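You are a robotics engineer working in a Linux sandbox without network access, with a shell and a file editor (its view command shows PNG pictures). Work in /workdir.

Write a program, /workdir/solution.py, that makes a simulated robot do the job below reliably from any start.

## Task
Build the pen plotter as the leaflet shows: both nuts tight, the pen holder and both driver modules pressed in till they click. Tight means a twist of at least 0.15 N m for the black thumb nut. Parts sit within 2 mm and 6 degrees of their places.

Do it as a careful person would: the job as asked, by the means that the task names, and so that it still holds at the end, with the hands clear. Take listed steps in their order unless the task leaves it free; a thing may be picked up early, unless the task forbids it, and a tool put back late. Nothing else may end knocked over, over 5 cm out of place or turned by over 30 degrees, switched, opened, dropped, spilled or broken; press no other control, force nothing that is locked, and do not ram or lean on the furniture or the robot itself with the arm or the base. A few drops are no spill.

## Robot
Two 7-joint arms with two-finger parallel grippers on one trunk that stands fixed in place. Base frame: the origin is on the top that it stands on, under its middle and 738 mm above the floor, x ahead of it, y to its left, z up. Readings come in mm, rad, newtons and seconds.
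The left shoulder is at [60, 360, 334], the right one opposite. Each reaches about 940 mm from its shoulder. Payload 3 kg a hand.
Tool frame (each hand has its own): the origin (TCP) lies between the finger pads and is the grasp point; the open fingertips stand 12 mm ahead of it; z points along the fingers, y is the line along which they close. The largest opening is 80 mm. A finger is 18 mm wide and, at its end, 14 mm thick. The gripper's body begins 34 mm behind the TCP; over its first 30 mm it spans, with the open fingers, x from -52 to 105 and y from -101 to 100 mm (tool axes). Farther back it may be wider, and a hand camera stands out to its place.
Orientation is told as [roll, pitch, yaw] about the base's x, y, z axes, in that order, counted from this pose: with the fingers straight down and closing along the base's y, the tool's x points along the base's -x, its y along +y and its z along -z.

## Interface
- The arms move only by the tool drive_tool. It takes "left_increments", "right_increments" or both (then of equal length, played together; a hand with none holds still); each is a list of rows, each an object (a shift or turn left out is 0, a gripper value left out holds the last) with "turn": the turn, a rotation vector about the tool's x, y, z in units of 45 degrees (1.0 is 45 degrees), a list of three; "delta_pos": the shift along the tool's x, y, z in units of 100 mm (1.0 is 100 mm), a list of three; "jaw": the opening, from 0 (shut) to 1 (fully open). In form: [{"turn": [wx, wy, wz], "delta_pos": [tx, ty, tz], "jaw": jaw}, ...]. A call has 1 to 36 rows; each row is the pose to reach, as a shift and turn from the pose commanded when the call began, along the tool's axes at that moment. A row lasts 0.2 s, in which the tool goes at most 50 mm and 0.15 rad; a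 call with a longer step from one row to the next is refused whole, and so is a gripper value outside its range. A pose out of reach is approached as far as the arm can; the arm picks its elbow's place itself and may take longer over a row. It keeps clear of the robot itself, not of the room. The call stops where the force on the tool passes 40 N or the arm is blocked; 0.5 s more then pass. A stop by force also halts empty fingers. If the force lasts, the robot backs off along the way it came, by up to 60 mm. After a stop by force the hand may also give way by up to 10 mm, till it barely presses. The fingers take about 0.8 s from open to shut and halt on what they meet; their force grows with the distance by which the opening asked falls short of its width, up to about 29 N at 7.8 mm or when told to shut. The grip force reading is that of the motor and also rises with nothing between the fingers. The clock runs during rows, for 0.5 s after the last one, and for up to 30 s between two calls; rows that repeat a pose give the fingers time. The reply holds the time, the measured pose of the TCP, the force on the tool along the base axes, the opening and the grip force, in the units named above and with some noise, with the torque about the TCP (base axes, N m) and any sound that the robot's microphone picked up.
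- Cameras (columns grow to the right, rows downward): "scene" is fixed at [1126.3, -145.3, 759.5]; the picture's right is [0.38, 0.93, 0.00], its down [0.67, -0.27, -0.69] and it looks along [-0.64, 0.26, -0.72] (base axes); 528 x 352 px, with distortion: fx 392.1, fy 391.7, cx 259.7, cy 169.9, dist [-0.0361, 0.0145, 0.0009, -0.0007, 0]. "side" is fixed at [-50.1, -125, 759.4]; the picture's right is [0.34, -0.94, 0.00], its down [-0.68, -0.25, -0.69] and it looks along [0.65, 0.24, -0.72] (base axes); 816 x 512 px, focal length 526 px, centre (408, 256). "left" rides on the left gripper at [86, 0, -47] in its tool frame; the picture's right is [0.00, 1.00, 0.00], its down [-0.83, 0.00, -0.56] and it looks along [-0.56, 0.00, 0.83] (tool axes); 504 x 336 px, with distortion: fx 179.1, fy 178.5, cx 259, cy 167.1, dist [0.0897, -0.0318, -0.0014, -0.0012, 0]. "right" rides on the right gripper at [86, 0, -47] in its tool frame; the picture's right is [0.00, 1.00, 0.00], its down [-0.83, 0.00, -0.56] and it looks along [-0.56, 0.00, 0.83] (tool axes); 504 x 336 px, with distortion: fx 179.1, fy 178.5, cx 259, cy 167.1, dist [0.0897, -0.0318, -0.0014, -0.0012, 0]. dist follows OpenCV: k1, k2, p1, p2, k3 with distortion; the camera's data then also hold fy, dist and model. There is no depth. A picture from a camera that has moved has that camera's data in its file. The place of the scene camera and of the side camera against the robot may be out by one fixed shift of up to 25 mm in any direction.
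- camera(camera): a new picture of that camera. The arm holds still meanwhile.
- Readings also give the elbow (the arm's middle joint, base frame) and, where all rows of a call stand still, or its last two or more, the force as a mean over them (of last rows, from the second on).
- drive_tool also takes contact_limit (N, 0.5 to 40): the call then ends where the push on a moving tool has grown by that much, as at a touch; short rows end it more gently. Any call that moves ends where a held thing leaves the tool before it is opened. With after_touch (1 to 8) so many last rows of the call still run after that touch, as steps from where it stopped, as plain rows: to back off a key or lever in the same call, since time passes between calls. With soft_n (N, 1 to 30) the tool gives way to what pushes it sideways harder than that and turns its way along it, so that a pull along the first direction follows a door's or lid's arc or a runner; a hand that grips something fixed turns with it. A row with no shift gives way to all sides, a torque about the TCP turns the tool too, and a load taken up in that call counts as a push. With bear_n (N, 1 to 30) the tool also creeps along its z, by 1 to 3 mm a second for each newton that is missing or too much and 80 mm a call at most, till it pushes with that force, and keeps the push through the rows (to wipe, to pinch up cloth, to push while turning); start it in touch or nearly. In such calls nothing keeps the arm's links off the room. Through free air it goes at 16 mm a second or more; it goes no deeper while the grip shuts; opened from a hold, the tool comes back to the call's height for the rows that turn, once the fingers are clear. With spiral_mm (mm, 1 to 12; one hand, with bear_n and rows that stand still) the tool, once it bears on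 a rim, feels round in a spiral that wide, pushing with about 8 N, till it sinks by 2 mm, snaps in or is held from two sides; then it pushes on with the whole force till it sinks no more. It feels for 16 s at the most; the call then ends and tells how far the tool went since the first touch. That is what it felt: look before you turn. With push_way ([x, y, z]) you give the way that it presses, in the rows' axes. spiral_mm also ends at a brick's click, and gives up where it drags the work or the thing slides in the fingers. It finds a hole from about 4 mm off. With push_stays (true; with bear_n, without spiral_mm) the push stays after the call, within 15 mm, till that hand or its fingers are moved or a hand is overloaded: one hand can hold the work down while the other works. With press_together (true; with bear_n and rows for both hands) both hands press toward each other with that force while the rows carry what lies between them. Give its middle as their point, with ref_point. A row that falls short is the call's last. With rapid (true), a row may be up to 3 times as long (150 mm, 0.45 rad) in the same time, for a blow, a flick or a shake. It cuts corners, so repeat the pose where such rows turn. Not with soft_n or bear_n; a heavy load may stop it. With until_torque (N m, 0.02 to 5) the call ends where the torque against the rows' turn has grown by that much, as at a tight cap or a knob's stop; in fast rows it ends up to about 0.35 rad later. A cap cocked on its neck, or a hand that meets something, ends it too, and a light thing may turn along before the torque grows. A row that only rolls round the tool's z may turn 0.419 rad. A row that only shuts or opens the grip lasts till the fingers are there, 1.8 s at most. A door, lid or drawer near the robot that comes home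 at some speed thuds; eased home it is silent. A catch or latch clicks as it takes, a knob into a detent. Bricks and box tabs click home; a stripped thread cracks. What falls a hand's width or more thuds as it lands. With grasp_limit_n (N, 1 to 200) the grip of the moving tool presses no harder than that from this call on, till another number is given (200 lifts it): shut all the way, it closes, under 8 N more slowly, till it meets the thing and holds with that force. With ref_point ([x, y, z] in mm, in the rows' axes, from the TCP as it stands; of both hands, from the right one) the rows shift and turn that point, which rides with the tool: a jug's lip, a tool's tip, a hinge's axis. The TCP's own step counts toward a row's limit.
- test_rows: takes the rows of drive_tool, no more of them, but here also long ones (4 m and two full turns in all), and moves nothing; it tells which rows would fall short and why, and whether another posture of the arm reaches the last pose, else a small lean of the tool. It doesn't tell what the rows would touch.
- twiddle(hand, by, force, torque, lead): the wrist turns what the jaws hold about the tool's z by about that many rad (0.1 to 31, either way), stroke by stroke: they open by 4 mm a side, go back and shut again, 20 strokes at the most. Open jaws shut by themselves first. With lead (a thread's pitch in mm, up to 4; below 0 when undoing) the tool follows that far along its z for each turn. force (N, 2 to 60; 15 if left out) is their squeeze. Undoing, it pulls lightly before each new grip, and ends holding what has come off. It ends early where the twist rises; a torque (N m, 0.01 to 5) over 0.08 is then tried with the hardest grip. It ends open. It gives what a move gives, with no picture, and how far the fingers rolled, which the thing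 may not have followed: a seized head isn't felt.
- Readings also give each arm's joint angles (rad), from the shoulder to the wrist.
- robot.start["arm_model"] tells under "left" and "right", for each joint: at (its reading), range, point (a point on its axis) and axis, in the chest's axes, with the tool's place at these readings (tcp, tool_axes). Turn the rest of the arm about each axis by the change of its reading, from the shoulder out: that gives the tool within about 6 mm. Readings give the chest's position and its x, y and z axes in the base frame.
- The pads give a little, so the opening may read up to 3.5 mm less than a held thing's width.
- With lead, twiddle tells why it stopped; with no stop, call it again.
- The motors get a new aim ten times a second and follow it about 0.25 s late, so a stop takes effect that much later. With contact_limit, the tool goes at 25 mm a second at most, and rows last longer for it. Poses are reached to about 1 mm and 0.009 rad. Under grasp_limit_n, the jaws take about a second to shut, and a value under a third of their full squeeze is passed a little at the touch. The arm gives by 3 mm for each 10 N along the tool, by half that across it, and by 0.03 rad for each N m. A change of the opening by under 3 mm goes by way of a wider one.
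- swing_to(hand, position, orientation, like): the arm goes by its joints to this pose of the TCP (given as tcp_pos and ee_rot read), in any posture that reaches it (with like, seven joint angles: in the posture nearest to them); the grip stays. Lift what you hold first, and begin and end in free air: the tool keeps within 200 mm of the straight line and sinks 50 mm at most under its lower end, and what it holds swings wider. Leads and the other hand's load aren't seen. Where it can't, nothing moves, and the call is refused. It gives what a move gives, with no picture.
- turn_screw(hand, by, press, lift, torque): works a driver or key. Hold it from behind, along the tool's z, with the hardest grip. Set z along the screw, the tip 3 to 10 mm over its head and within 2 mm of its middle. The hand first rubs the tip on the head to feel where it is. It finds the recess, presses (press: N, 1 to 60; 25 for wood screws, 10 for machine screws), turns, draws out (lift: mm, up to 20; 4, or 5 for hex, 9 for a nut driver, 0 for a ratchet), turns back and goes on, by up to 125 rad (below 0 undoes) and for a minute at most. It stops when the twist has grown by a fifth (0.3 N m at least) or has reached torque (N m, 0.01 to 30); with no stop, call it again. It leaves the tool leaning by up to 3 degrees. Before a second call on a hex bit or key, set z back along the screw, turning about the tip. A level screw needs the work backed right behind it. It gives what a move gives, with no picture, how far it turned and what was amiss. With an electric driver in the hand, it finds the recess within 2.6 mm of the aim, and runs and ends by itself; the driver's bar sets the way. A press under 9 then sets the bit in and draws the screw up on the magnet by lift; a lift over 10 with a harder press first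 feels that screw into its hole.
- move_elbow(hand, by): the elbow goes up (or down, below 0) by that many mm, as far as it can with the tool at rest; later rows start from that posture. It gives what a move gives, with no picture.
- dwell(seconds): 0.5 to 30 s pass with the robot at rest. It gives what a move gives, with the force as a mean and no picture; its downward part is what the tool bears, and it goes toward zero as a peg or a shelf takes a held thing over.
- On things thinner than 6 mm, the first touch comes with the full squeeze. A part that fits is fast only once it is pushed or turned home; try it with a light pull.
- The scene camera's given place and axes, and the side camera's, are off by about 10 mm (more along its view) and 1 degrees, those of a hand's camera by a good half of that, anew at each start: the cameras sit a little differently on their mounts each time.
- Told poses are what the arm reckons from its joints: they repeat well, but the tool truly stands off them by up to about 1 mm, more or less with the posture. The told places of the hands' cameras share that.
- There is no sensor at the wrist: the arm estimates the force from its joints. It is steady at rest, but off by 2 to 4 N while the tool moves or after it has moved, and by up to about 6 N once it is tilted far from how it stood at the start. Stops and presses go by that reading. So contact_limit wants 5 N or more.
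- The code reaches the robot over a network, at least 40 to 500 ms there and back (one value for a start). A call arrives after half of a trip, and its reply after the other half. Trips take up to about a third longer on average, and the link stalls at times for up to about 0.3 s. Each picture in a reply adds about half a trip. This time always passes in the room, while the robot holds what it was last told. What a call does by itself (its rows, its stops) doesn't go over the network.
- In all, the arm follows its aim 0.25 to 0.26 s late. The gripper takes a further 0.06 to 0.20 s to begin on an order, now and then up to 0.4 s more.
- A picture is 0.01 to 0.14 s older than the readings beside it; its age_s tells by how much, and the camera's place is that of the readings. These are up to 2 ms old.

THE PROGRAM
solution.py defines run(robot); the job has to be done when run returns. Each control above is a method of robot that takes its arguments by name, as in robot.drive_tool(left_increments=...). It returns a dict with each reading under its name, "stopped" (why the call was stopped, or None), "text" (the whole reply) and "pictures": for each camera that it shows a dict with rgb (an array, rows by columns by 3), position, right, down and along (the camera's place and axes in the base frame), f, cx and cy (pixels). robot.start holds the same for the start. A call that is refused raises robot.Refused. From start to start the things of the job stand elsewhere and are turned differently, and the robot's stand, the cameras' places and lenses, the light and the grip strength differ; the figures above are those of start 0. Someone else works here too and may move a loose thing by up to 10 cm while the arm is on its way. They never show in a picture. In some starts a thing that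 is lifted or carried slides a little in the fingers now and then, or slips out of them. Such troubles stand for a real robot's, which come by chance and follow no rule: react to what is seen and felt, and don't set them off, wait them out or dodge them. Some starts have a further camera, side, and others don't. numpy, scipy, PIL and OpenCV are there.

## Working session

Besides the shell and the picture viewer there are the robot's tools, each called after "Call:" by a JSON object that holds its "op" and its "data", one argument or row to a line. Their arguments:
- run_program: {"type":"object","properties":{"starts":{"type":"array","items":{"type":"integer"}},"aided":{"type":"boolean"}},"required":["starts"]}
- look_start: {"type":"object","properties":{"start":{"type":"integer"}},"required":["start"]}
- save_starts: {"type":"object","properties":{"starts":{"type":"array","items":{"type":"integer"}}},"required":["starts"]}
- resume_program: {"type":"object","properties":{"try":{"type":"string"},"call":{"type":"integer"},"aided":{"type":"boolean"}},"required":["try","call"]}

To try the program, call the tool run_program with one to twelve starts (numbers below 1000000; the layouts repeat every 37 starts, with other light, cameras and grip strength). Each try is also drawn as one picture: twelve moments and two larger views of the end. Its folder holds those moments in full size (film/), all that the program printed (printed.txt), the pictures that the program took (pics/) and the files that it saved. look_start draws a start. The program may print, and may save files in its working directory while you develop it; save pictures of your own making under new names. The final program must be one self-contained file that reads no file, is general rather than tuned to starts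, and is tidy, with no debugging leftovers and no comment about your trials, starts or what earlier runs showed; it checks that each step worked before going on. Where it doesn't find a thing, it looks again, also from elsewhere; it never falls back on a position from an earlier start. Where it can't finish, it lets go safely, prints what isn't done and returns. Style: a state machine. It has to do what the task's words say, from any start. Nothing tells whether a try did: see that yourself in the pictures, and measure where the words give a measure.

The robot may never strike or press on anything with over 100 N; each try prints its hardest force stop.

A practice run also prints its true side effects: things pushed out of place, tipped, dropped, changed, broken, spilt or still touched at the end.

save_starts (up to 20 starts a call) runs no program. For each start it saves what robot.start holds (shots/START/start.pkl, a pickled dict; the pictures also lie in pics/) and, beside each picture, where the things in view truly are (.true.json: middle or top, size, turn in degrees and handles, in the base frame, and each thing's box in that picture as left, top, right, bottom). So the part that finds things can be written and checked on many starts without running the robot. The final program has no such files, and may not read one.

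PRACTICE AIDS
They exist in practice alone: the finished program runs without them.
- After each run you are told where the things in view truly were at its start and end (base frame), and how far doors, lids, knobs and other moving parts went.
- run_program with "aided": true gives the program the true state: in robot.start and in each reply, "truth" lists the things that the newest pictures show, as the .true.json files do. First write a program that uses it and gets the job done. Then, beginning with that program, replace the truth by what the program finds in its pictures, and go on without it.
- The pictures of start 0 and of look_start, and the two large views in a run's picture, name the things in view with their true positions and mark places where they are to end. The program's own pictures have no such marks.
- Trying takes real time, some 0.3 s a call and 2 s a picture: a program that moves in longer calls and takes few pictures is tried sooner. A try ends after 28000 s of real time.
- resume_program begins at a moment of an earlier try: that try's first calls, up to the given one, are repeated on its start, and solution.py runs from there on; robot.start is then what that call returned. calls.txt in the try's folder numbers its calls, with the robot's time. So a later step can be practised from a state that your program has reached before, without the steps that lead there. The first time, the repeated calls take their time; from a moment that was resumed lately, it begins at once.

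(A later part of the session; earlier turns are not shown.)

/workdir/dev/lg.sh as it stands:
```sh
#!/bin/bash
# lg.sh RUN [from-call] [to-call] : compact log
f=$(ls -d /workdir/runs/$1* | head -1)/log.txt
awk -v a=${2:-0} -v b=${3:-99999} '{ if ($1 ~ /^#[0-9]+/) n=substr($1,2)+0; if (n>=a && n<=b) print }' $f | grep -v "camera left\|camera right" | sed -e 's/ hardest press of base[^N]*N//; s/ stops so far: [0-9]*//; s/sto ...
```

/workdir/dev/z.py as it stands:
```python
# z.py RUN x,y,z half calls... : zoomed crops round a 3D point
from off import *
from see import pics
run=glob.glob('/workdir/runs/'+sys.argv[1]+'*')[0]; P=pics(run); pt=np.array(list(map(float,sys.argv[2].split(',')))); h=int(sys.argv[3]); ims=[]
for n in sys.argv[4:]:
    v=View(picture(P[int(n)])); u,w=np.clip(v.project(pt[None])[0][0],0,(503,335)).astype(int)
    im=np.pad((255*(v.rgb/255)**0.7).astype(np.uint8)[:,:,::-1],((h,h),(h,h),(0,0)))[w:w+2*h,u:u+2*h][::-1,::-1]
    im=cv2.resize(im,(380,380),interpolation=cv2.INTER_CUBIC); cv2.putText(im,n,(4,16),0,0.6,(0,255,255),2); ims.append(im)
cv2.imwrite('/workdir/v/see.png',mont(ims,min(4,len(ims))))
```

```bash
cd /workdir; cat src/g_bench.py; cat src/f_find.py
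```

```text
# ----------------------------------------------------------------------------
# The bench: what lies where, kept up to date from the hands' pictures
# ----------------------------------------------------------------------------

LARGE = 100
SURE = 0.6
ASTRAY = 0.45
GONE = 0.3
SHADE = (0.01, 0.01, 0.6)
LEEWAYS = {'leaning': spread(3, 8), 'resting': spread((4, 4, 0.3), (0.5, 0.5, 10)), 'hinted': spread(2, (1, 1, 5))}
ODDS = {'leaning': 0, 'resting': 0.2, 'hinted': 0.3}
LANDMARKS = (BED, GANTRY, CONTROLLER, SLED, BASE)
SUPPLY = LANDMARKS + (HOLDER, MODULE, MODULE, RACK, PEN, NUT, NUT, SPACER, SPACER, MOTOR, MOTOR, LEAFLET)


class Thing:
    """A thing on the bench. A lost one has left its pose T and may have one of the hints; if upset, any way up."""

    def __init__(self, kind):
        self.kind, self.T, self.step, self.fastened = kind, None, None, False
        self.lost, self.upset, self.hints, self.searches = True, False, [], 0

    @property
    def middle(self):
        return apply(self.T, self.kind.middle)


def level_unknown(kind, T, shift, turn, height=0.0):
    """A chain of poses for a thing that may be shifted and turned on a level surface, and its unknown."""
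    round_one = kind.symmetry == ROUND and abs(T[2, 2]) > 0.9
    unknown = Unknown(pose(*T[:3, 3]), spread((shift, shift, height), (0, 0, 0 if round_one else turn)))
    return [unknown, frame(T[:3, :3])], unknown


def colour_share(sight):
    """How much of the shape the view shows, and how much of that has the right colour."""
    view, M = sight.view, sight.to_camera()
    eye = inv(M)[:3, 3]
    rays = sight.shape.probes - eye
    colours, depth = sight.shape.paint(eye, rays)
    points, colours = eye + rays[colours >= 0] * depth[colours >= 0, None], colours[colours >= 0]
    uv, shown = view.pixels(apply(M, points))
    shown &= ~sight.hidden(eye, points)
    tones = view.sample(view.tones, uv[None])[0]
    right = sum((colours == c) & (resemblance(tones, COLOURS[c], SHADE) > 0) for c in np.unique(colours))
    return shown.mean(), (right * shown).sum() / max(shown.sum(), 1)


def merit(sights):
    """How well a fitted shape suits the pictures, from 0 to 1, and how much of it the best picture shows."""
    shown, right = np.array([colour_share(sight) for sight in sights] + [(1e-6, 0)]).T
    return agreement(sights) * min(1, 0.3 + (shown @ right) / shown.sum()), shown.max()


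class Bench:
    def __init__(self, robot):
        self.robot = robot
        self.things = [Thing(kind) for kind in SUPPLY]
        self.base = self.of_kind(BASE)[0]
        self.hue = self.mat = None

    def of_kind(self, kind):
        return [thing for thing in self.things if thing.kind is kind]

    def known(self, *but):
        return [thing for thing in self.things if not thing.lost and thing not in but]

    def plotter(self):
        return [self.base] + [thing for thing in self.things if thing.step]

    def mounted(self, name):
        return self.base if name == 'base' else next((t for t in self.things if t.step and t.step.name == name), None)

    def seat(self, step):
        """The pose that a step's part is to have, by where its parent is or else ought to be."""
        if step.parent and not self.mounted(step.parent):
            return self.seat(next(earlier for earlier in STEPS if earlier.name == step.parent)) @ step.seat
        return self.mounted(step.parent).T @ step.seat if step.parent else step.seat

    def off_seat(self, step, T):
        """How far a part in the pose T is from a step's seat: sideways, upward, and in degrees."""
        N, period = inv(self.seat(step)) @ T, step.kind.symmetry
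        turn = abs((yaw_of(N) + period / 2) % period - period / 2) if period else 0
        return norm(N[:2, 3]), N[2, 3], max(lean_of(N), turn)

    def is_seated(self, step, T):
        aside, high, angle = self.off_seat(step, T)
        return aside < 2.5 and -5 < high < (1.3 if step.fastening else 3) and angle < 6

    def has_entered(self, step, T):
        aside, high, angle = self.off_seat(step, T)
        return aside < 3 and -5 < high < step.stroke - 1 and angle < 6

    def lose(self, thing, *hints):
        """Notes that a thing is not where it was, and so what is mounted on it is in doubt as well."""
        for rider in self.plotter()[1:]:
            if thing.step and rider.step and rider.step.parent == thing.step.name:
                self.lose(rider)
        thing.upset |= bool(hints or thing.step)
        thing.lost, thing.step, thing.searches, thing.hints = True, None, 0, list(hints or [thing.T])

    def cloud(self, *but):
        things = [thing for thing in self.things if thing.T is not None and thing not in but]
        return np.vstack([np.zeros((0, 3))] + [apply(thing.T, thing.kind.cloud) for thing in things])

    def view(self, arm):
        return self.as_view(self.robot.camera(camera=arm.side)['pictures'][arm.side], arm)

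    def as_view(self, picture, arm):
        view = View(picture)
        tool = view.told @ inv(CAMERA)
        view.slack = Unknown(np.eye(4), spread((0.3, 0.3, 0.6), 0.06))
        view.hand = [pose(*tool[:3, 3]), view.slack, frame(tool[:3, :3])]
        view.links = view.hand + [CAMERA, arm.mount]
        view.blockers = [(hand_shape(arm.gap), view.hand)]
        if self.hue is not None:
            take_tones(view, self.hue)
        return view

    def sights(self, views, thing, links):
        """The thing, placed by `links`, in those views that show some of it."""
        points = apply(chained(links)[0], thing.kind.shape.probes)
        sights = []
        for view in views:
            if view.project(points)[1].mean() > 0.1:
                eye = view.camera[:3, 3]
                way = (points.mean(0) - eye) / norm(points.mean(0) - eye)
                others = [(other.kind.shape, [other.T]) for other in self.known(thing) if other.kind is not LEAFLET and
                          norm(np.cross(other.middle - eye, way)) < 0.7 * (other.kind.size + thing.kind.size)]
                sights.append(Sight(view, thing.kind.shape, links, others))
        return sights

    def try_at(self, views, thing, T, reaches, shift=6, turn=4, height=0.0):
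        """Fits the thing near a pose. Gives the merit, how much of it is seen, and the fitted pose."""
        links, unknown = level_unknown(thing.kind, T, shift, turn, height)
        sights = self.sights(views, thing, links)
        fit(sights, [unknown], reaches)
        return (*merit(sights), chained(links)[0])

    def check(self, view, part):
        """Measures a part anew, and notes whether it or a loose neighbour is gone."""
        near = [thing for thing in self.known(*self.plotter()[1:]) if thing.kind is not LEAFLET
                and norm((thing.middle - part.middle)[:2]) < 200 + thing.kind.size / 2]
        self.adjust([view], near, (4, 2.5, 1.5), 2)
        self.notice([view], [thing for thing in near if thing is not part])
        quality, shown, T = self.try_at([view], part, part.T, (3, 1.5), 3, 3)
        for x, y in ((0, 0), (4, 0), (-4, 0), (0, 4), (0, -4)) if quality < SURE + 0.1 else ():
            other = self.try_at([view], part, shifted(part.T, (x, y, 0)), (6, 3, 1.5), 3, 6)
            if other[0] > max(SURE, quality + 0.1):
                quality, shown, T = other
        log('  check', part.kind.name, '%.2f %.2f' % (quality, shown), T[:3, 3], '%.1f' % yaw_of(T))
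        if quality > SURE - 0.1:
            part.T = T
        elif shown > 0.15:
            self.lose(part)

    def notice(self, views, things, least=GONE):
        """Notes which of the things the views show to be gone."""
        for thing in things:
            quality, shown, _ = self.try_at(views, thing, thing.T, (3, 1.5), 3, 3)
            if shown > 0.6 and quality < least and not thing.lost:
                log('  gone', thing.kind.name, '%.2f %.2f' % (quality, shown), thing.middle)
                self.lose(thing)

    def review(self, views):
        """Measures the plotter, notes which of its parts are out of place, and gives the share of edges that agree."""
        quality = 0 if self.base.lost else self.measure_plotter(views)
        if quality > SURE - 0.1:
            self.notice(views, self.plotter()[1:], ASTRAY)
        return quality

    def confirm(self, views, part):
        """Notes it if the views show that a mounted part does not sit in its place."""
        quality, shown, T = self.try_at(views, part, self.seat(part.step), (5, 3, 2, 1.5), 1, 3, 3)
        log('  seated', part.step.name, '%.2f %.2f' % (quality, shown), np.array(self.off_seat(part.step, T)))
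        if shown > 0.3 and (quality < GONE or not part.fastened and not self.is_seated(part.step, T)):
            self.lose(part, self.seat(part.step), raised(self.seat(part.step), 4))

    def find(self, views, things, area=BENCH):
        """Searches the views for these things, and sets the pose of each one that it is sure of."""
        layers = {cell: Layers(views, area, cell) for cell in (2.0, 4.0)}
        proposals = {}
        for thing in things:
            kind = thing.kind
            if kind not in proposals:
                limit = 40 if kind is LEAFLET else kind.symmetry / 2
                yaws = np.arange(-limit, limit + 1e-3, 15 if kind.size < 30 else 6)
                proposals[kind] = candidates(layers[4.0 if kind.size > LARGE else 2.0], kind.shape, kind.rest, yaws, 30)
            best = 0
            for score, T in [(score, T) for score, T in proposals[kind] if not self.taken(thing, T)][:8]:
                if score > max(0.15, best):
                    quality, shown, T = self.try_at(views, thing, T, (8, 5, 3, 2, 1.5))
                    log('     cand', kind.name, '%.2f %.2f %.2f' % (score, quality, shown), T[:3, 3], '%.0f' % yaw_of(T))
                    enough = shown > min(0.25, 40 / kind.size)
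                    if quality > SURE and enough and score * quality > best and not self.taken(thing, T):
                        best, found = score * quality, T
            if best:
                self.put(thing, found)

    def find_plotter(self, views, area):
        """Searches the views for the base together with what is mounted on it."""
        tried = [(SURE, self.base.T)]
        for _, T in candidates(Layers(views, area, 4.0), BASE.shape, BASE.rest, np.arange(-180, 180, 6), 6):
            self.put(self.base, T)
            tried.append((self.measure_plotter(views, (10, 7, 5, 3, 2, 1.5), 8), self.base.T))
        quality, T = max(tried, key=lambda t: t[0])
        self.put(self.base, T)
        self.base.lost = quality <= SURE

    def hunt(self, views, part, area, ruled_out=(), guesses=()):
        """The likeliest pose of a part that may lie any way up, and its merit."""
        hunt = Hunt(views, part.kind, self.known(part), self.mat, area, ruled_out)
        bred = [*hunt.breed(), *guesses]
        turned = [T @ flip for T in bred[:2] for flip in part.kind.flips]
        starts = [(T, 'leaning') for T in bred] + [(hunt.settled(T), 'resting') for T in bred + turned]
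        starts += [(T, 'hinted') for T in part.hints if not hunt.is_ruled_out(apply(T, [part.kind.middle]))[0]]
        tried = []
        for T, how in starts:
            if T is not bred[0] and hunt.score(T, how == 'hinted') < 0.4 * hunt.score(bred[0]):
                continue
            middle = pose(*apply(T, part.kind.middle))
            unknown = Unknown(middle, LEEWAYS[how])
            links = [unknown, inv(middle) @ T]
            sights = self.sights(views, part, links)
            fit(sights, [unknown], (6, 4, 2.5, 1.5))
            T = chained(links)[0]
            edges = sum(2 * sight.agreeing() - len(sight.points) for sight in sights)
            tried.append((hunt.score(T, how == 'hinted'), edges, merit(sights)[0], ODDS[how], T))
        scales = np.max([t[:2] for t in tried] + [(0.2, 40)], 0) * (1, 2)
        tried.sort(key=lambda t: (t[:2] / scales).sum() + t[2] + t[3], reverse=True)
        log('\n'.join('     hunt %s %.2f %d %.2f %.1f %s %s' % (part.kind.name, *t[:4], apply(t[4], part.kind.middle), t[4][2, :3]) for t in tried[:3]))
        _, _, quality, _, T = tried[0]
        return (T @ part.kind.flips[0] if part.kind is SPACER and T[2, 2] < 0 else T), quality

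    def put(self, thing, T):
        """Sets a thing's pose; what is mounted on the base goes along with it."""
        for rider in self.plotter()[1:] if thing is self.base else ():
            rider.T = T @ inv(thing.T) @ rider.T
        thing.T, thing.lost = T, False

    def taken(self, thing, T):
        """Whether another thing already fills the room that this one would take."""
        if thing.kind in (RACK, BASE, LEAFLET):
            return False
        middle = apply(T, thing.kind.middle)
        for other in self.known(thing):
            N = inv(other.T)
            depth = other.kind.shape.depths(apply(N, middle + 200 * Z), -N[None, :3, 2]).min()
            if other.kind is not LEAFLET and depth < 200 - 40 * (other.kind is RACK and thing.kind is PEN) + 1:
                return True
        return False

    def adjust(self, views, things, reaches, shift, *more):
        """Fits the things' poses, and further unknowns, to all views at once."""
        chains = [level_unknown(thing.kind, thing.T, shift, shift / 2) for thing in things]
        sights = [s for thing, (links, _) in zip(things, chains) for s in self.sights(views, thing, links)]
        quality = fit(sights, [*more] + [u for _, u in chains] + [view.slack for view in views], reaches)
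        if more:
            for thing, (links, _) in zip(things, chains):
                self.put(thing, chained(links)[0])
        return quality

    def take_stock(self, views, arm):
        """Finds the mat, the camera's true place on the hand, and then all things."""
        self.hue = mat_hue(views)
        for view in views:
            take_tones(view, self.hue)
        layers = Layers(views, BENCH, 4.0)
        for thing in self.things[:len(LANDMARKS)]:
            yaws = np.arange(-thing.kind.symmetry / 2, thing.kind.symmetry / 2, 6)
            for _, T in candidates(layers, thing.kind.shape, thing.kind.rest, yaws, 1):
                self.put(thing, T)
        self.adjust(views, self.known(), (12, 9, 7, 5, 3, 2, 1.5), 8, arm.mount)
        for thing in self.things:
            thing.T, thing.lost = None, True
        self.find(views, self.things)
        labels, _ = ndimage.label(ndimage.binary_opening(layers.map('mat', MAT_TOP) > 0.5, iterations=2))
        sizes = np.bincount(labels.ravel())
        cells = grid_of(BENCH, MAT_TOP, 4.0)[(labels > 0) & (sizes[labels] > 0.1 * sizes[1:].max(initial=0)), :2]
        if len(cells) < 100:
            raise Trouble('the mat is not to be seen')
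        self.mat = ConvexHull(cells)
        return self.adjust(views, self.known(), (3, 2, 1.5), 2, arm.mount)

    def measure_plotter(self, views, reaches=(5, 3, 2, 1.5), shift=3):
        """Fits the base and all that is mounted on it to the views, and gives the share of edges that agree."""
        whole = Unknown(pose(*self.base.T[:3, 3]), spread((shift, shift, 0), (0, 0, shift / 3)))
        things, chains, unknowns, sights = self.plotter(), [], [whole] + [view.slack for view in views], []
        for thing in things:
            own = Unknown(np.eye(4), spread((0.3, 0.3, 0), (0, 0, 0 if thing.kind.symmetry == ROUND else 0.25)))
            chains.append([whole, inv(whole.T) @ (self.seat(thing.step) if thing.step else thing.T), own])
            unknowns += [own] * (thing is not self.base)
            sights += self.sights(views, thing, chains[-1])
        quality = fit(sights, unknowns, reaches)
        slack = np.mean([view.slack.T[:3, 3] for view in views], 0) * (1, 1, 0)
        log('  plotter %.2f' % quality, to_twist(inv(whole.prior) @ whole.T)[[0, 1, 5]] * [1, 1, 57], 'slack', views[-1].slack.T[:3, 3])
        keep_picture(views[-1], sights)
        if quality > SURE:
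            for thing, links in zip(things, chains):
                thing.T = shifted(chained(links)[0], -slack)
        return quality


# ----------------------------------------------------------------------------
# Finding: the pictures' colours are laid on level planes and compared with each shape from above
# ----------------------------------------------------------------------------

BENCH = (100, 980, -150, 520)
TALLEST = 110
MAT_MIDDLE = (200, 850, -50, 280)
OFF_MAT = 60
GLARE = (0.08, 0, 0.4)


def tones_of(rgb):
    logs = np.log(cv2.GaussianBlur(rgb, (0, 0), 0.6) + 12)
    red, green, blue = np.moveaxis(logs, -1, 0)
    return np.dstack([red - blue, green - (red + blue) / 2, logs.mean(2)])


def grid_of(area, height, cell):
    xs, ys = np.meshgrid(np.arange(area[0], area[1], cell), np.arange(area[2], area[3], cell))
    return np.dstack([xs, ys, np.full(xs.shape, float(height))])


def mat_hue(views):
    """Warmth and greenness of the mat: the commonest ones in the middle of the bench."""
    hues = []
    for view in views:
        uv, inside = view.project(grid_of(MAT_MIDDLE, MAT_TOP, 5))
        hues.append(view.sample(tones_of(view.rgb), uv)[inside, :2])
    hues = np.vstack(hues)
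    counts = cKDTree(hues).query_ball_point(hues[::50], 0.012, return_length=True)
    return np.median(hues[norm(hues - hues[::50][counts.argmax()], axis=1) < 0.025], 0)


def resemblance(tones, colour, leeway=0):
    """1 where the tones are those of a colour, -1 where they aren't."""
    low, high = np.array(TONES[colour]).T
    inside = (np.minimum(tones - low, high - tones) + leeway) / TONE_SOFTNESS + 1
    return (2 * np.clip(inside, 0, 1).min(-1) - 1).astype(np.float32)


def likeness(view, colour):
    if colour not in view.likeness:
        view.likeness[colour] = resemblance(view.tones, colour)
    return view.likeness[colour]


def take_tones(view, hue):
    """Counts the view's tones from the mat's, and marks the pixels that the robot's own hand covers."""
    tones = tones_of(view.rgb)
    on_mat = norm(tones[..., :2] - hue, axis=2) < 0.02
    brightness = np.percentile(tones[on_mat, 2], 60) if on_mat.mean() > 0.02 else np.log(165)
    view.tones, view.likeness = (tones - (*hue, brightness)).astype(np.float32), {}
    view.tones[(view.rgb.max(2) > 252) & (view.rgb.min(2) > 225)] = GLARE
    rays = view.rays(2)
    free = np.ones(len(rays), bool)
    for shape, links in view.blockers:
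        N = inv(chained(links)[0]) @ view.camera
        free &= np.isinf(shape.depths(N[:3, 3], rays @ N[:3, :3].T, 2).min(0))
    view.free = cv2.resize(free.reshape((view.height + 1) // 2, -1).astype(np.float32), (view.width, view.height))


class Layers:
    """How much each cell of a level plane looks like a colour, as a mean over some views."""

    def __init__(self, views, area, cell):
        self.views, self.area, self.cell = views, area, cell
        self.looks, self.maps = {}, {}

    def map(self, colour, height):
        if height not in self.looks:
            points, self.looks[height] = grid_of(self.area, height, self.cell), []
            for view in self.views:
                uv, inside = view.project(points)
                nearness = (300 / np.maximum(norm(points - view.camera[:3, 3], axis=2), 150)) ** 3
                self.looks[height].append((uv.astype(np.float32), inside * view.sample(view.free, uv) * nearness))
        if (colour, height) not in self.maps:
            looks = list(zip(self.views, self.looks[height]))
            total = sum(weight * view.sample(likeness(view, colour), uv) for view, (uv, weight) in looks)
            self.maps[colour, height] = (total / (sum(weight for _, (_, weight) in looks) + 0.01)).astype(np.float32)
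        return self.maps[colour, height]


def template(shape, rest):
    """A shape that lies in the pose `rest`, from above: groups of (colour, height, weight, points), rim included."""
    outline = apply(rest, shape.cloud(10))
    reach = np.abs(outline[:, :2]).max() + 14
    step = max(1.0, reach / 60)
    points = grid_of((-reach, reach, -reach, reach), 0, step)
    eye, N = np.array([0, 0, 1e5]), inv(rest)
    colours, depth = shape.paint(apply(N, eye), (points.reshape(-1, 3) - eye) @ N[:3, :3].T)
    colours = colours.reshape(points.shape[:2])
    heights = np.where(colours < 0, 0, 1e5 * (1 - depth.reshape(colours.shape)))
    distance, nearest = ndimage.distance_transform_edt(colours < 0, step, return_indices=True)
    rim = (distance > 5) & (distance < 9 + step)
    layer = max(4.0, reach / 25)
    heights = np.round(np.where(rim, heights[tuple(nearest)] - 5, heights) / layer) * layer
    groups = []
    for cells, palette, share in ((colours >= 0, colours, 0.6), (rim, colours[tuple(nearest)], -0.4)):
        cells = cells & (heights < TALLEST)
        found = [(COLOURS[int(c)], h, points[cells & (palette == c) & (heights == h), :2])
                 for c, h in np.unique(np.c_[palette[cells], heights[cells]], axis=0)]
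        weights = np.array([len(group[2]) for group in found]) ** 0.6
        weights *= weights > 0.1 * weights.max()
        groups += [(c, h, share * w / weights.sum(), xy) for (c, h, xy), w in zip(found, weights) if w]
    for (start, axis, length, *_), colour in zip(shape.bars, shape.bar_colours):
        if length > 0.5 * np.ptp(outline, axis=0).max() and abs(rest[2, axis]) > 0.9:
            cores = apply(rest, start + np.outer((0.3, 0.6, 0.9), length * np.eye(3)[axis]))
            groups += [(colour, round(core[2]), 0.1, core[None, :2]) for core in cores]
    total = sum(abs(group[2]) for group in groups)
    return [(colour, height, weight / total, xy) for colour, height, weight, xy in groups]


def candidates(layers, shape, rest, yaws, count):
    """The poses, of `rest` turned and shifted over the layers' area, that match the colours best."""
    groups = template(shape, rest)
    half = int(max(norm(xy, axis=1).max() for *_, xy in groups) / layers.cell) + 2
    peaks = []
    for yaw in yaws:
        score, turn = 0, pose(yaw=yaw)[:2, :2]
        for colour, height, weight, xy in groups:
            kernel = np.zeros((2 * half + 1,) * 2, np.float32)
            cells = np.round(xy @ turn.T / layers.cell).astype(int) + half
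            np.add.at(kernel, (cells[:, 1], cells[:, 0]), weight / len(xy))
            score = score + cv2.filter2D(layers.map(colour, height), -1, kernel, borderType=cv2.BORDER_CONSTANT)
        rows, columns = np.nonzero((score == cv2.dilate(score, np.ones((9, 9)))) & (score > 0))
        peaks += [(score[r, c], layers.area[0] + c * layers.cell, layers.area[2] + r * layers.cell, yaw)
                  for r, c in zip(rows, columns)]
    best = []
    for score, x, y, yaw in sorted(peaks, reverse=True):
        if all(np.hypot(x - u, y - v) > 14 or abs(wrap(yaw - turn)) > 50 for _, u, v, turn in best):
            best.append((score, x, y, yaw))
            if len(best) == count:
                break
    return [(score, pose(x, y, 0, yaw) @ rest) for score, x, y, yaw in best]
```

```bash
cd /workdir/dev; export OMP_NUM_THREADS=1 OPENBLAS_NUM_THREADS=1; grep "TRUE controller" ../runs/024_start6/log.txt | tail -2; timeout 100 python z.py 024_start6 603,36,10 70 100 102 104 106 108 110 119 121
```

```text
     TRUE controller board [719.0, -17.0, 21.0] 17.0 0 [13.0, 29.0]
     TRUE controller board [603.0, 36.0, 10.0] 4.0 161 [-5.0, 24.0]
```

View /workdir/v/see.png

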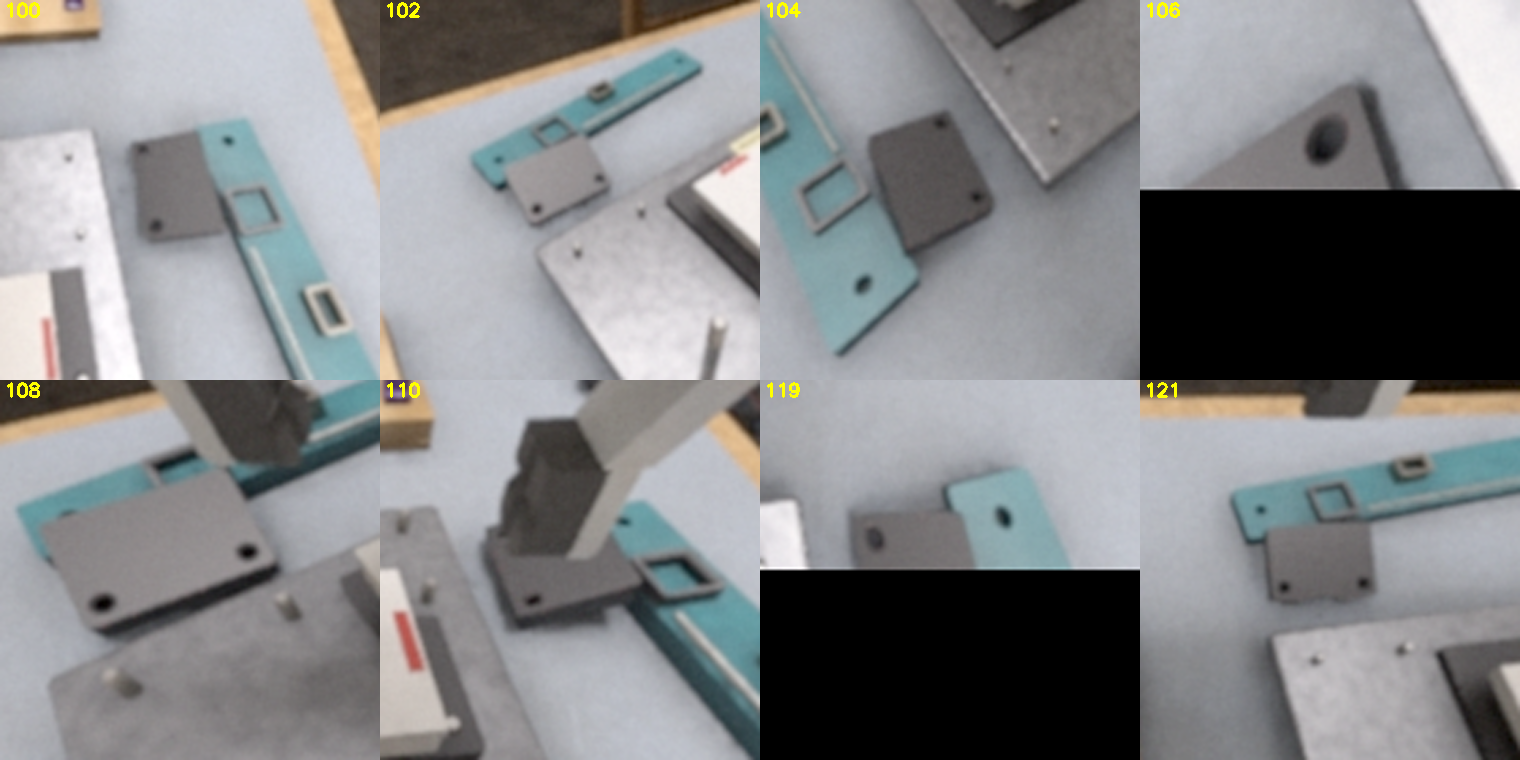

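```bash
cd /workdir; cat src/c_parts.py
```

```text
# ----------------------------------------------------------------------------
# The kit. Each part's frame has x to the right, y to the back and z up from its foot,
# as the part sits in the plotter; the base's origin lies on its top face.
# ----------------------------------------------------------------------------

# Each colour as ranges of warmth, greenness and brightness: logarithms, counted from the mat's.
TONES = {
    'mat': ((-0.04, 0.025), (-0.02, 0.02), (-0.6, 0.3)),
    'steel': ((0.05, 0.14), (-0.04, 0.02), (-0.55, 0.5)),
    'grey': ((0.05, 0.3), (-0.01, 0.04), (-0.9, 0.5)),
    'slate': ((-0.1, 0.2), (-0.04, 0.1), (-3, -0.45)),
    'black': ((-0.4, 1.8), (-0.3, 0.5), (-3, -0.85)),
    'plug': ((-0.1, 0.3), (-0.08, 0.1), (-3, -0.35)),
    'white': ((0, 0.18), (-0.04, 0.03), (0.27, 0.9)),
    'paper': ((0.11, 0.24), (-0.02, 0.04), (-0.7, 0.5)),
    'cream': ((0.23, 0.5), (0.045, 0.12), (-0.3, 0.5)),
    'teal': ((-0.7, -0.15), (0.06, 0.35), (-1.4, 0.2)),
    'red': ((0.3, 1.4), (-0.5, -0.09), (-1.3, 0.3)),
    'yellow': ((0.85, 2.3), (0.22, 0.8), (-1.4, 0.4)),
    'purple': ((-0.5, 0.25), (-0.8, -0.2), (-1.6, 0.2)),
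    'blue': ((-1.5, -0.35), (-0.25, 0.02), (-1.4, 0.1)),
    'orange': ((0.45, 1.3), (-0.04, 0.11), (-0.6, 0.4)),
    'brass': ((0.2, 1.2), (0, 0.22), (-1.0, 0.2)),
    'wood': ((0.42, 0.9), (0.01, 0.12), (-1.1, 0.3)),
    'table': ((0.25, 1.1), (0, 0.16), (-1.1, 0.5)),
}
TONE_SOFTNESS = (0.025, 0.025, 0.15)
COLOURS = list(TONES)
MAT_TOP = 2.0
STUDS = ((-88, 30), (88, 30))


def base_shape():
    shape = Shape().block('steel', 0, 0, -12, -1, 212, 170).label('cream', -71, -70.9, -1, 60.4, 11.2)
    for x, y in ((-18, 57), (-18, -57), (44, -66.4), (88, -66.4)):
        shape.bar('steel', (x, y, 0), 2, 6, 5.2)
    for x, y in STUDS:
        shape.bar('steel', (x, y, 0), 2, 82, 5.8)
    return shape


def sled_shape():
    shape = Shape().block('slate', 0, 0, 0, 7.7, 56, 130).hole(-18, 57, 7.7, 6.6).hole(-18, -57, 7.7, 6.6)
    shape.hole(-18, 57, 0, 6.6).hole(-18, -57, 0, 6.6)
    shape.pocket('slate', 14, 48, 7.7, 13.7, 25, 25, 3).block('grey', -6, -18, 7.7, 21.6, 30, 40, False)
    shape.bar('grey', (-23, -48, 9.3), 1, 96, 3, None).bar('grey', (3, -48, 9.3), 1, 84, 3, None)
    return shape.bar('grey', (-6, -6, 21.6), 2, 5, 5).bar('grey', (-6, -30, 21.6), 2, 5, 5)


def motor_shape():
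    shape = Shape().block('grey', 0, 0, 0.4, 17.3, 16.9, 16.9).label('orange', 0, 2, 17.3, 10.1, 8.2)
    return shape.bar('brass', (0, -59, 10), 1, 50, 2.9)


def bed_shape():
    shape = Shape().block('white', 0, 0, 0, 8.9, 58, 58)
    return shape.label('red', 0, 26, 8.9, 22, 4).label('red', 0, -26, 8.9, 22, 4)


def controller_shape():
    shape = Shape().block('red', 0, 0, 0, 8.8, 58, 42).hole(-22, -14, 8.8, 6).hole(22, -14, 8.8, 6)
    shape.hole(-22, -14, 0, 6).hole(22, -14, 0, 6)
    return shape.pocket('black', -14, 6, 8.8, 15.7, 19.2, 12.2, 2.3).pocket('black', 14, 6, 8.8, 15.7, 19.2, 12.2, 2.3)


def module_shape():
    shape = Shape().block('plug', 0, 0, 0, 7.3, 14, 7).block('purple', 0, 0, 7.3, 11.2, 20, 15)
    for k in range(-2, 3):
        shape.block('purple', 3.17 * k, 0, 11.2, 21, 1.4, 13, False)
    return shape


def spacer_shape():
    return Shape().drum('grey', 0, 63.8, 19.8).hole(0, 0, 63.8, 6.4).hole(0, 0, 0, 6.4)


def gantry_shape():
    shape = Shape().block('teal', 0, 0, 0, 9.8, 202, 36).hole(-88, 0, 9.8, 6.7).hole(88, 0, 9.8, 6.7)
    shape.hole(-88, 0, 0, 6.7).hole(88, 0, 0, 6.7)
    shape.pocket('slate', 46, 5, 9.8, 15.8, 25, 25, 3).pocket('slate', -6, -6, 9.8, 19.8, 20, 14, 2.9)
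    return shape.bar('grey', (-69, 14, 11.5), 0, 97, 3, None)


def nut_shape():
    shape = Shape().drum('slate', 5.3, 14.5, 24.2).hole(0, 0, 14.5, 6.2)
    return shape.bar('slate', (0, 0, 0), 2, 5.3, 13, None).circle(0, 0, 0, 12.6).hole(0, 0, 0, 6.6)


def holder_shape():
    shape = Shape().block('yellow', 0, 0, 10, 24, 22, 60).block('yellow', 0, 23, 0, 10, 14, 8)
    return shape.hole(0, -19, 24, 10.5).hole(0, -19, 10, 10.5)


def pen_shape():
    shape = Shape().bar('blue', (0, 0, 10), 2, 53, 9.5).bar('blue', (0, 0, 0), 2, 10, 2, 0.37)
    return shape.bar('blue', (0, 0, 63), 2, 29, 14.6).circle(0, 0, 63, 14.6).bar('blue', (0, 0, 92), 2, 3, 9, None)


def rack_shape():
    return Shape().block('wood', 0, 0, 0, 16, 100, 160).block('wood', 28, 29, 16, 40, 26, 26)


def leaflet_shape(margin=0):
    return Shape().block('paper', 0, 148.5, -3, 0, 420 + 2 * margin, 297, False)


def hand_shape(gap):
    """The gripper in its tool frame; the first four boxes are the fingers."""
    shape = Shape()
    for side in (-1, 1):
        shape.solid('black', 0, side * (gap / 2 + 7), -6, 12, 19, 14)
        shape.solid('grey', 0, side * (gap / 2 + 13), -34, -6, 23, 26)
    shape.solid('grey', 0, 0, -60, -34, 44, 204).solid('grey', 0, 0, -126, -60, 54, 208)
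    shape.solid('grey', 0, 0, -126, -55, 66, 90).solid('grey', 0, 22, -170, -115, 88, 132)
    shape.solid('black', -40.5, 0, -84, -43, 25, 38)
    return shape.solid('black', 87.5, 0, -84, -46, 37, 26).solid('black', 52.5, 0, -98, -62, 55, 12)


@dataclass
class Pinch:
    """Where the fingers may take a part: closing along its x or y, their tips one of `floors` above its foot."""
    across: str
    width: float
    floors: tuple
    height: float
    shifts: tuple = (0,)
    cost: float = 0
    centre: tuple = (0, 0)


class Kind:
    """A sort of part. `rest` is how it lies as supplied, and it looks the same after a turn by `symmetry`.
    One whose place is hard to measure is given more `room` than its shape takes."""

    def __init__(self, name, shape, rest, symmetry, pinches=(), room=None):
        self.name, self.shape, self.rest, self.symmetry, self.pinches = name, shape, rest, symmetry, pinches
        self.room = room or shape
        self.size = np.ptp(shape.cloud(50), axis=0).max()
        self.cloud = self.room.cloud(np.clip(self.size / 40, 3, 8))
        self.middle = (self.cloud.min(0) + self.cloud.max(0)) / 2
        self.balance = shape.centre_of_mass()
        self.hull = ConvexHull(self.cloud)
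        self.corners = self.cloud[self.hull.vertices]
        turns = [pose(roll=180)] if symmetry == ROUND else [pose(roll=180), pose(pitch=180), pose(yaw=180)]
        turns += [pose(pitch=90), pose(pitch=-90)] * (name in ('motor', 'module'))
        self.flips = [pose(*self.middle) @ turn @ pose(*-self.middle) for turn in turns]

    def settle(self, downs):
        """For directions of gravity in the part's frame, those that hold once it has toppled to rest."""
        normals = self.hull.equations[:, :3]
        heights = -normals @ self.balance - self.hull.equations[:, 3]
        for _ in range(6):
            downs = normals[(downs @ (normals.T / heights)).argmax(1)]
        return downs

    def toppled(self, T):
        """The pose to which it tips from T on a level surface."""
        down = T[:3, :3] @ self.settle(-T[2:3, :3])[0]
        corners = apply(T, self.corners)
        pivot = corners[corners[:, 2].argmin()]
        T = frame(Rotation.align_vectors([-Z], [down])[0].as_matrix(), pivot) @ pose(*-pivot) @ T
        return raised(T, pivot[2] - apply(T, self.corners)[:, 2].min())

    def stands(self, T):
        """Whether it stands on its foot in the pose T."""
        return max(T[2, 2], -T[2, :3] @ self.settle(-Z[None])[0]) > np.cos(np.radians(2.5))

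    def turns(self, T):
        """The turns about its own axis that leave it looking as it does in the pose T."""
        return np.arange(0, 360, self.symmetry) if self.symmetry else np.arange(0, 360, 15) - yaw_of(T)


ROUND = 0
ON_MAT = pose(z=MAT_TOP)
BASE = Kind('base', base_shape(), pose(z=18), 360)
RACK = Kind('rack', rack_shape(), ON_MAT, 360)
LEAFLET = Kind('leaflet', leaflet_shape(), pose(z=4, roll=62.5), 360, room=leaflet_shape(50))
SLED = Kind('sled', sled_shape(), ON_MAT, 360, [
    Pinch('x', 56, (1.5, 3.5), 5, (-8, -16, 0, -24)), Pinch('y', 40, (12, 15), 17, cost=3, centre=(-6, -18))])
MOTOR = Kind('motor', motor_shape(), ON_MAT, 360, [
    Pinch('x', 18, (7.5, 10.5), 12, (-1,)), Pinch('y', 18, (12.7,), 15, cost=6)])
BED = Kind('bed', bed_shape(), ON_MAT, 180, [
    Pinch('x', 58, (1.5, 4), 5, (0, -8, 8)), Pinch('y', 58, (1.5, 4), 5, (0, -8, 8))])
CONTROLLER = Kind('controller', controller_shape(), ON_MAT, 360, [
    Pinch('y', 42, (1.5, 4), 5, (0, -6, -12, -16)), Pinch('x', 58, (1.5, 4), 5, (0, -6, 6))])
MODULE = Kind('module', module_shape(), pose(z=11), 180, [Pinch('x', 14, (13.5,), 17), Pinch('y', 13, (13.2,), 17)])
SPACER = Kind('spacer', spacer_shape(), ON_MAT, ROUND, [Pinch('y', 20, (46,), 55)])
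GANTRY = Kind('gantry', gantry_shape(), ON_MAT, 360, [Pinch('y', 36, (1.5, 4.5), 6, (2, -8, 12))])
NUT = Kind('nut', nut_shape(), ON_MAT, ROUND, [Pinch('y', 24, (3,), 10)])
HOLDER = Kind('holder', holder_shape(), pose(z=8), 360, [
    Pinch('x', 22, (12, 16), 19, (14, 0, 20)), Pinch('y', 60, (12, 15, 17.5), 19, (0, -4))])
PEN = Kind('pen', pen_shape(), pose(z=8), ROUND, [Pinch('y', 15, (70,), 80)])
RACK_DEPTH = {MODULE: 8, HOLDER: 11, PEN: 36}


@dataclass
class Step:
    """A step of the leaflet: a part goes `stroke` mm down onto its `seat` in the frame of an earlier step's part."""
    name: str
    kind: Kind
    parent: str
    seat: np.ndarray
    stroke: float
    fastening: str = None


STEPS = [
    Step('sled', SLED, 'base', pose(), 6),
    Step('sled motor', MOTOR, 'sled', pose(14, 48, 8), 6),
    Step('paper bed', BED, 'sled', pose(-6, -18, 22), 6),
    Step('controller', CONTROLLER, 'base', pose(66, -52.4), 6),
    Step('right module', MODULE, 'controller', pose(14, 6, 9), 7, 'click'),
    Step('left module', MODULE, 'controller', pose(-14, 6, 9), 7, 'click'),
    Step('left spacer', SPACER, 'base', pose(*STUDS[0]), 82),
    Step('right spacer', SPACER, 'base', pose(*STUDS[1]), 82),
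    Step('gantry', GANTRY, 'base', pose(0, 30, 64), 18),
    Step('left nut', NUT, 'base', pose(*STUDS[0], 74), 8, 'screw'),
    Step('right nut', NUT, 'base', pose(*STUDS[1], 74), 8, 'screw'),
    Step('gantry motor', MOTOR, 'gantry', pose(46, 5, 10, -90), 6),
    Step('pen holder', HOLDER, 'gantry', pose(-6, -29, 10), 10, 'click'),
    Step('pen', PEN, 'pen holder', pose(0, -19, -39), 63),
]
```

```bash
cd /workdir/dev; export OMP_NUM_THREADS=1 OPENBLAS_NUM_THREADS=1; timeout 100 python z.py 024_start6 719,-17,8 70 87 89 93 4 6 8 14 16; cp ../v/see.png ../v/a.png; grep "TRUE" ../runs/024_start7/log.txt | tail -3;  dev=1; ./lg.sh 024_start7 500 530 | cut -c1-200
```

```text
     TRUE sled motor [190.0, 129.0, 11.0] -4.0 0 [2.0, 20.0]
     TRUE sled motor [190.0, 129.0, 23.0] -4.0 0 [14.0, 32.0]
     TRUE sled motor [321.0, 225.0, 11.0] 2.0 90 [2.0, 20.0]
 #500 t=1066 left=3 cl=15 [191.1 145.4 36.8] [-0.4 34.3 -94.1] F [0.7 0.5 0.9] gap 17.0
 TRUE sled motor [190.0, 129.0, 23.0] -4.0 0 [14.0, 32.0]
== carry gantry motor
INJECT gantry motor 17 24
 #502 t=1072 left=24 [534.7 205.1 140.9] [-0.2 34.3 -160.5] F [-1.9 -0.3 0.] gap 0.0
 TRUE sled motor [321.0, 225.0, 11.0] 2.0 90 [2.0, 20.0]
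TROUBLE the motor has left the fingers
== recover gantry motor
== back_off gantry motor
 #503 t=1073 left=1 [534.7 205.1 140.9] [-0.2 34.3 -160.5] F [-1.3 -0.4 0.1] gap 28.1
 #504 t=1075 left=4 [534.6 204.4 170.2] [-0.2 34.3 -160.5] F [-2.8 1.1 1.1] gap 28.1
== choose None
== search None
 #505 t=1081 left=27 [568.2 170.7 232.5] [0.1 -15. 150.2] F [0.4 1.3 -0.1] gap 79.7
 elbow 2 [0.34 0.24 0.04 1.98 -0.05 1.18 -3.27]
 #507 t=1087 left=24 [546.9 248.2 232.5] [-0.2 -14.9 -119.7] F [0. 1.7 1.1] gap 79.7
 elbow -1 [0.24 0.04 -0.09 2.28 0.3 0.94 -2.13]
 #509 t=1095 left=36 [519. 199.1 240.2] [0. 0.1 -0.1] F [-0.7 0.4 1.9] gap 79.7
 elbow -2 [0.24 -0.06 0.09 2.39 0.01 0.81 0.33]
 plotter 0.84 [0.46 -0.6 -0.07] slack [-0.49 -0.21 0.49]
 hunt motor 0.30 17 0.58 0.0 [526. 220.63 9.21] [-0.32 0.13 -0.94]
 hunt motor 0.15 56 0.65 0.0 [517.01 215.94 16.94] [0.51 0.28 -0.81]
 hunt motor 0.17 34 0.61 0.0 [535.7 219.91 15.2] [0.45 0.17 -0.87]
 #511 t=1113 left=34 [526.1 263.3 82.7] [-0.1 29.7 89.8] F [-0.7 2.9 2.9] gap 79.7
 elbow 5 [0.06 0.31 0.06 2.41 1. 0.6 0.79]
 #513 t=1121 left=36 [525.7 260.3 130.6] [-0.3 2.2 -21.4] F [1.8 1.5 0.4] gap 79.7
 #514 t=1126 left=23 [526.1 258.4 149.7] [0. -15.1 -89.9] F [-1. 1.1 2.9] gap 79.7
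 elbow 10 [-0.12 0.11 0.29 2.49 0.45 0.55 -1.78]
 #516 t=1132 left=24 [563.7 220.2 149.6] [0.2 -15. -180.] F [0.3 2. 0.5] gap 79.7
 elbow 27 [-0.06 0.33 0.32 2.12 -0.04 0.96 -2.85]
 plotter 0.87 [-0.25 0.34 0.12] slack [-0.01 0.34 -0.61]
 hunt motor 0.25 16 0.53 0.0 [571.78 224.59 14.49] [-0.55 0.25 -0.8]
 hunt motor 0.24 3 0.51 0.0 [553.68 223.27 11.45] [-0.72 0.2 -0.67]
 hunt motor 0.20 12 0.54 0.0 [526.54 221.15 8.53] [-0.36 0.16 -0.92]
 hunted motor 0.53 [571.78 224.59 14.49] lean 143 yaw 180
 hunt motor 0.19 46 0.68 0.0 [491.63 208. 9.71] [-0.88 0.26 -0.39]
 hunt motor 0.24 22 0.59 0.0 [473.64 232.27 10.46] [-0.94 0.23 -0.24]
 hunt motor 0.24 5 0.53 0.0 [492.01 209.46 8.39] [0.99 0.1 -0.06]
 #518 t=1154 left=3 [529.3 207.9 149.5] [0.2 -15. -179.9] F [1.4 1.8 1.1] gap 79.7
 elbow 24 [-0.06 0.26 0.35 2.23 -0.01 0.92 -2.84]
 #520 t=1160 left=25 [491.6 237.5 121.5] [0.1 -14.9 -90.] F [-0.7 2.3 0.6] gap 79.7
 elbow 11 [-0.05 0.12 0.3 2.58 0.54 0.43 -1.81]
 #522 t=1168 left=36 [491.8 237.7 130.8] [0. 5. 29.8] F [0.4 0.9 2.] gap 79.7
 #523 t=1172 left=19 [491.3 238.3 120.9] [0.1 14.9 90.1] F [-0.6 1.3 0.6] gap 79.7
 elbow 4 [0.16 0.12 0.1 2.58 0.58 0.45 1.3]
 plotter 0.86 [-0.09 0.09 -0.05] slack [0.36 -0.12 -0.46]
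 hunt motor 0.16 21 0.65 0.2 [468.93 178.05 10.46] [1. 0. -0.]
 hunt motor 0.22 18 0.61 0.0 [527.22 175.06 9.02] [0.07 0.05 -1.]
 hunt motor 0.22 17 0.60 0.0 [496.74 200.73 8.88] [0.17 0.17 -0.97]
 hunted motor 0.65 [468.93 178.05 10.46] lean 90 yaw 141
== choose None
== choose None
== give_up None
== finish None
 #525 t=1209 left=31 [479.7 70. 299.7] [0.1 -0.1 0.1] F [0.4 1.3 0.1] gap 79.7
 elbow -6 [0.34 -0.08 0.26 2.25 0.02 0.97 0.59]
real time 1117 cpu 346Traceback (most recent call last):
  File "/workdir/dev/z.py", line 6, in <module>
    v=View(picture(P[int(n)])); u,w=np.clip(v.project(pt[None])[0][0],0,(503,335)).astype(int)
                   ~^^^^^^^^
KeyError: 14
```

View /workdir/v/a.png

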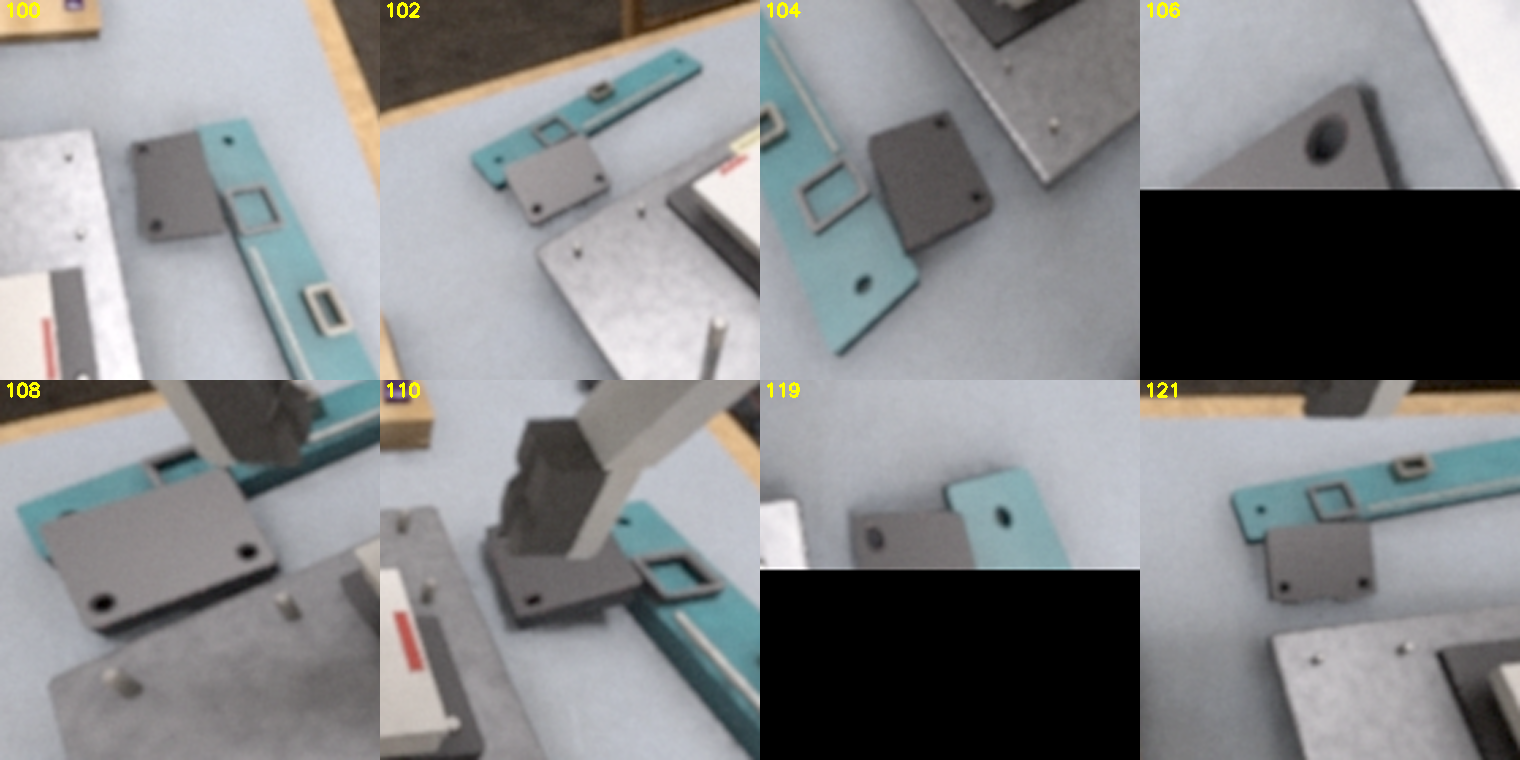

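```bash
cd /workdir/dev; export OMP_NUM_THREADS=1 OPENBLAS_NUM_THREADS=1; timeout 100 python z.py 024_start6 719,-17,8 70 87 89 93 4 6 8; cp ../v/see.png ../v/a.png; grep -n "camera left" ../runs/024_start12/log.txt | awk '{print $2}' | tr '\n' ' ' | cut -c1-2000 | tr ' ' '\n' | awk '{n=substr($1,2)+0; if (n>262 && n<320) printf "%s ", n}'; echo;  grep "TRUE" ../runs/024_start12/log.txt | tail -4;  grep "TRUE" ../runs/024_start4/log.txt | tail -4
```

```text
268 270 272 274 276 279 282 284 286 289 292 294 296 298 301 303 305 307 309 312 315 318 
     TRUE spacer tube [610.0, 223.0, 50.0] -16.0 0 [18.0, 82.0]
     TRUE plotter gantry [499.0, 11.0, 24.0] -2.0 0 [14.0, 34.0]
     TRUE paper bed [524.0, 148.0, 50.0] -6.0 43 [26.0, 74.0]
     TRUE plotter gantry [511.0, 115.0, 38.0] -4.0 43 [18.0, 57.0]
     TRUE plotter pen [783.0, 191.0, 100.0] -7.0 0 [52.0, 147.0]
     TRUE paper bed [545.0, 97.0, 42.0] -1.0 23 [27.0, 58.0]
     TRUE sled motor [544.0, 138.0, 35.0] 1.0 1 [25.0, 44.0]
     TRUE plotter pen [565.0, 38.0, 29.0] -83.0 117 [0.0, 57.0]
```

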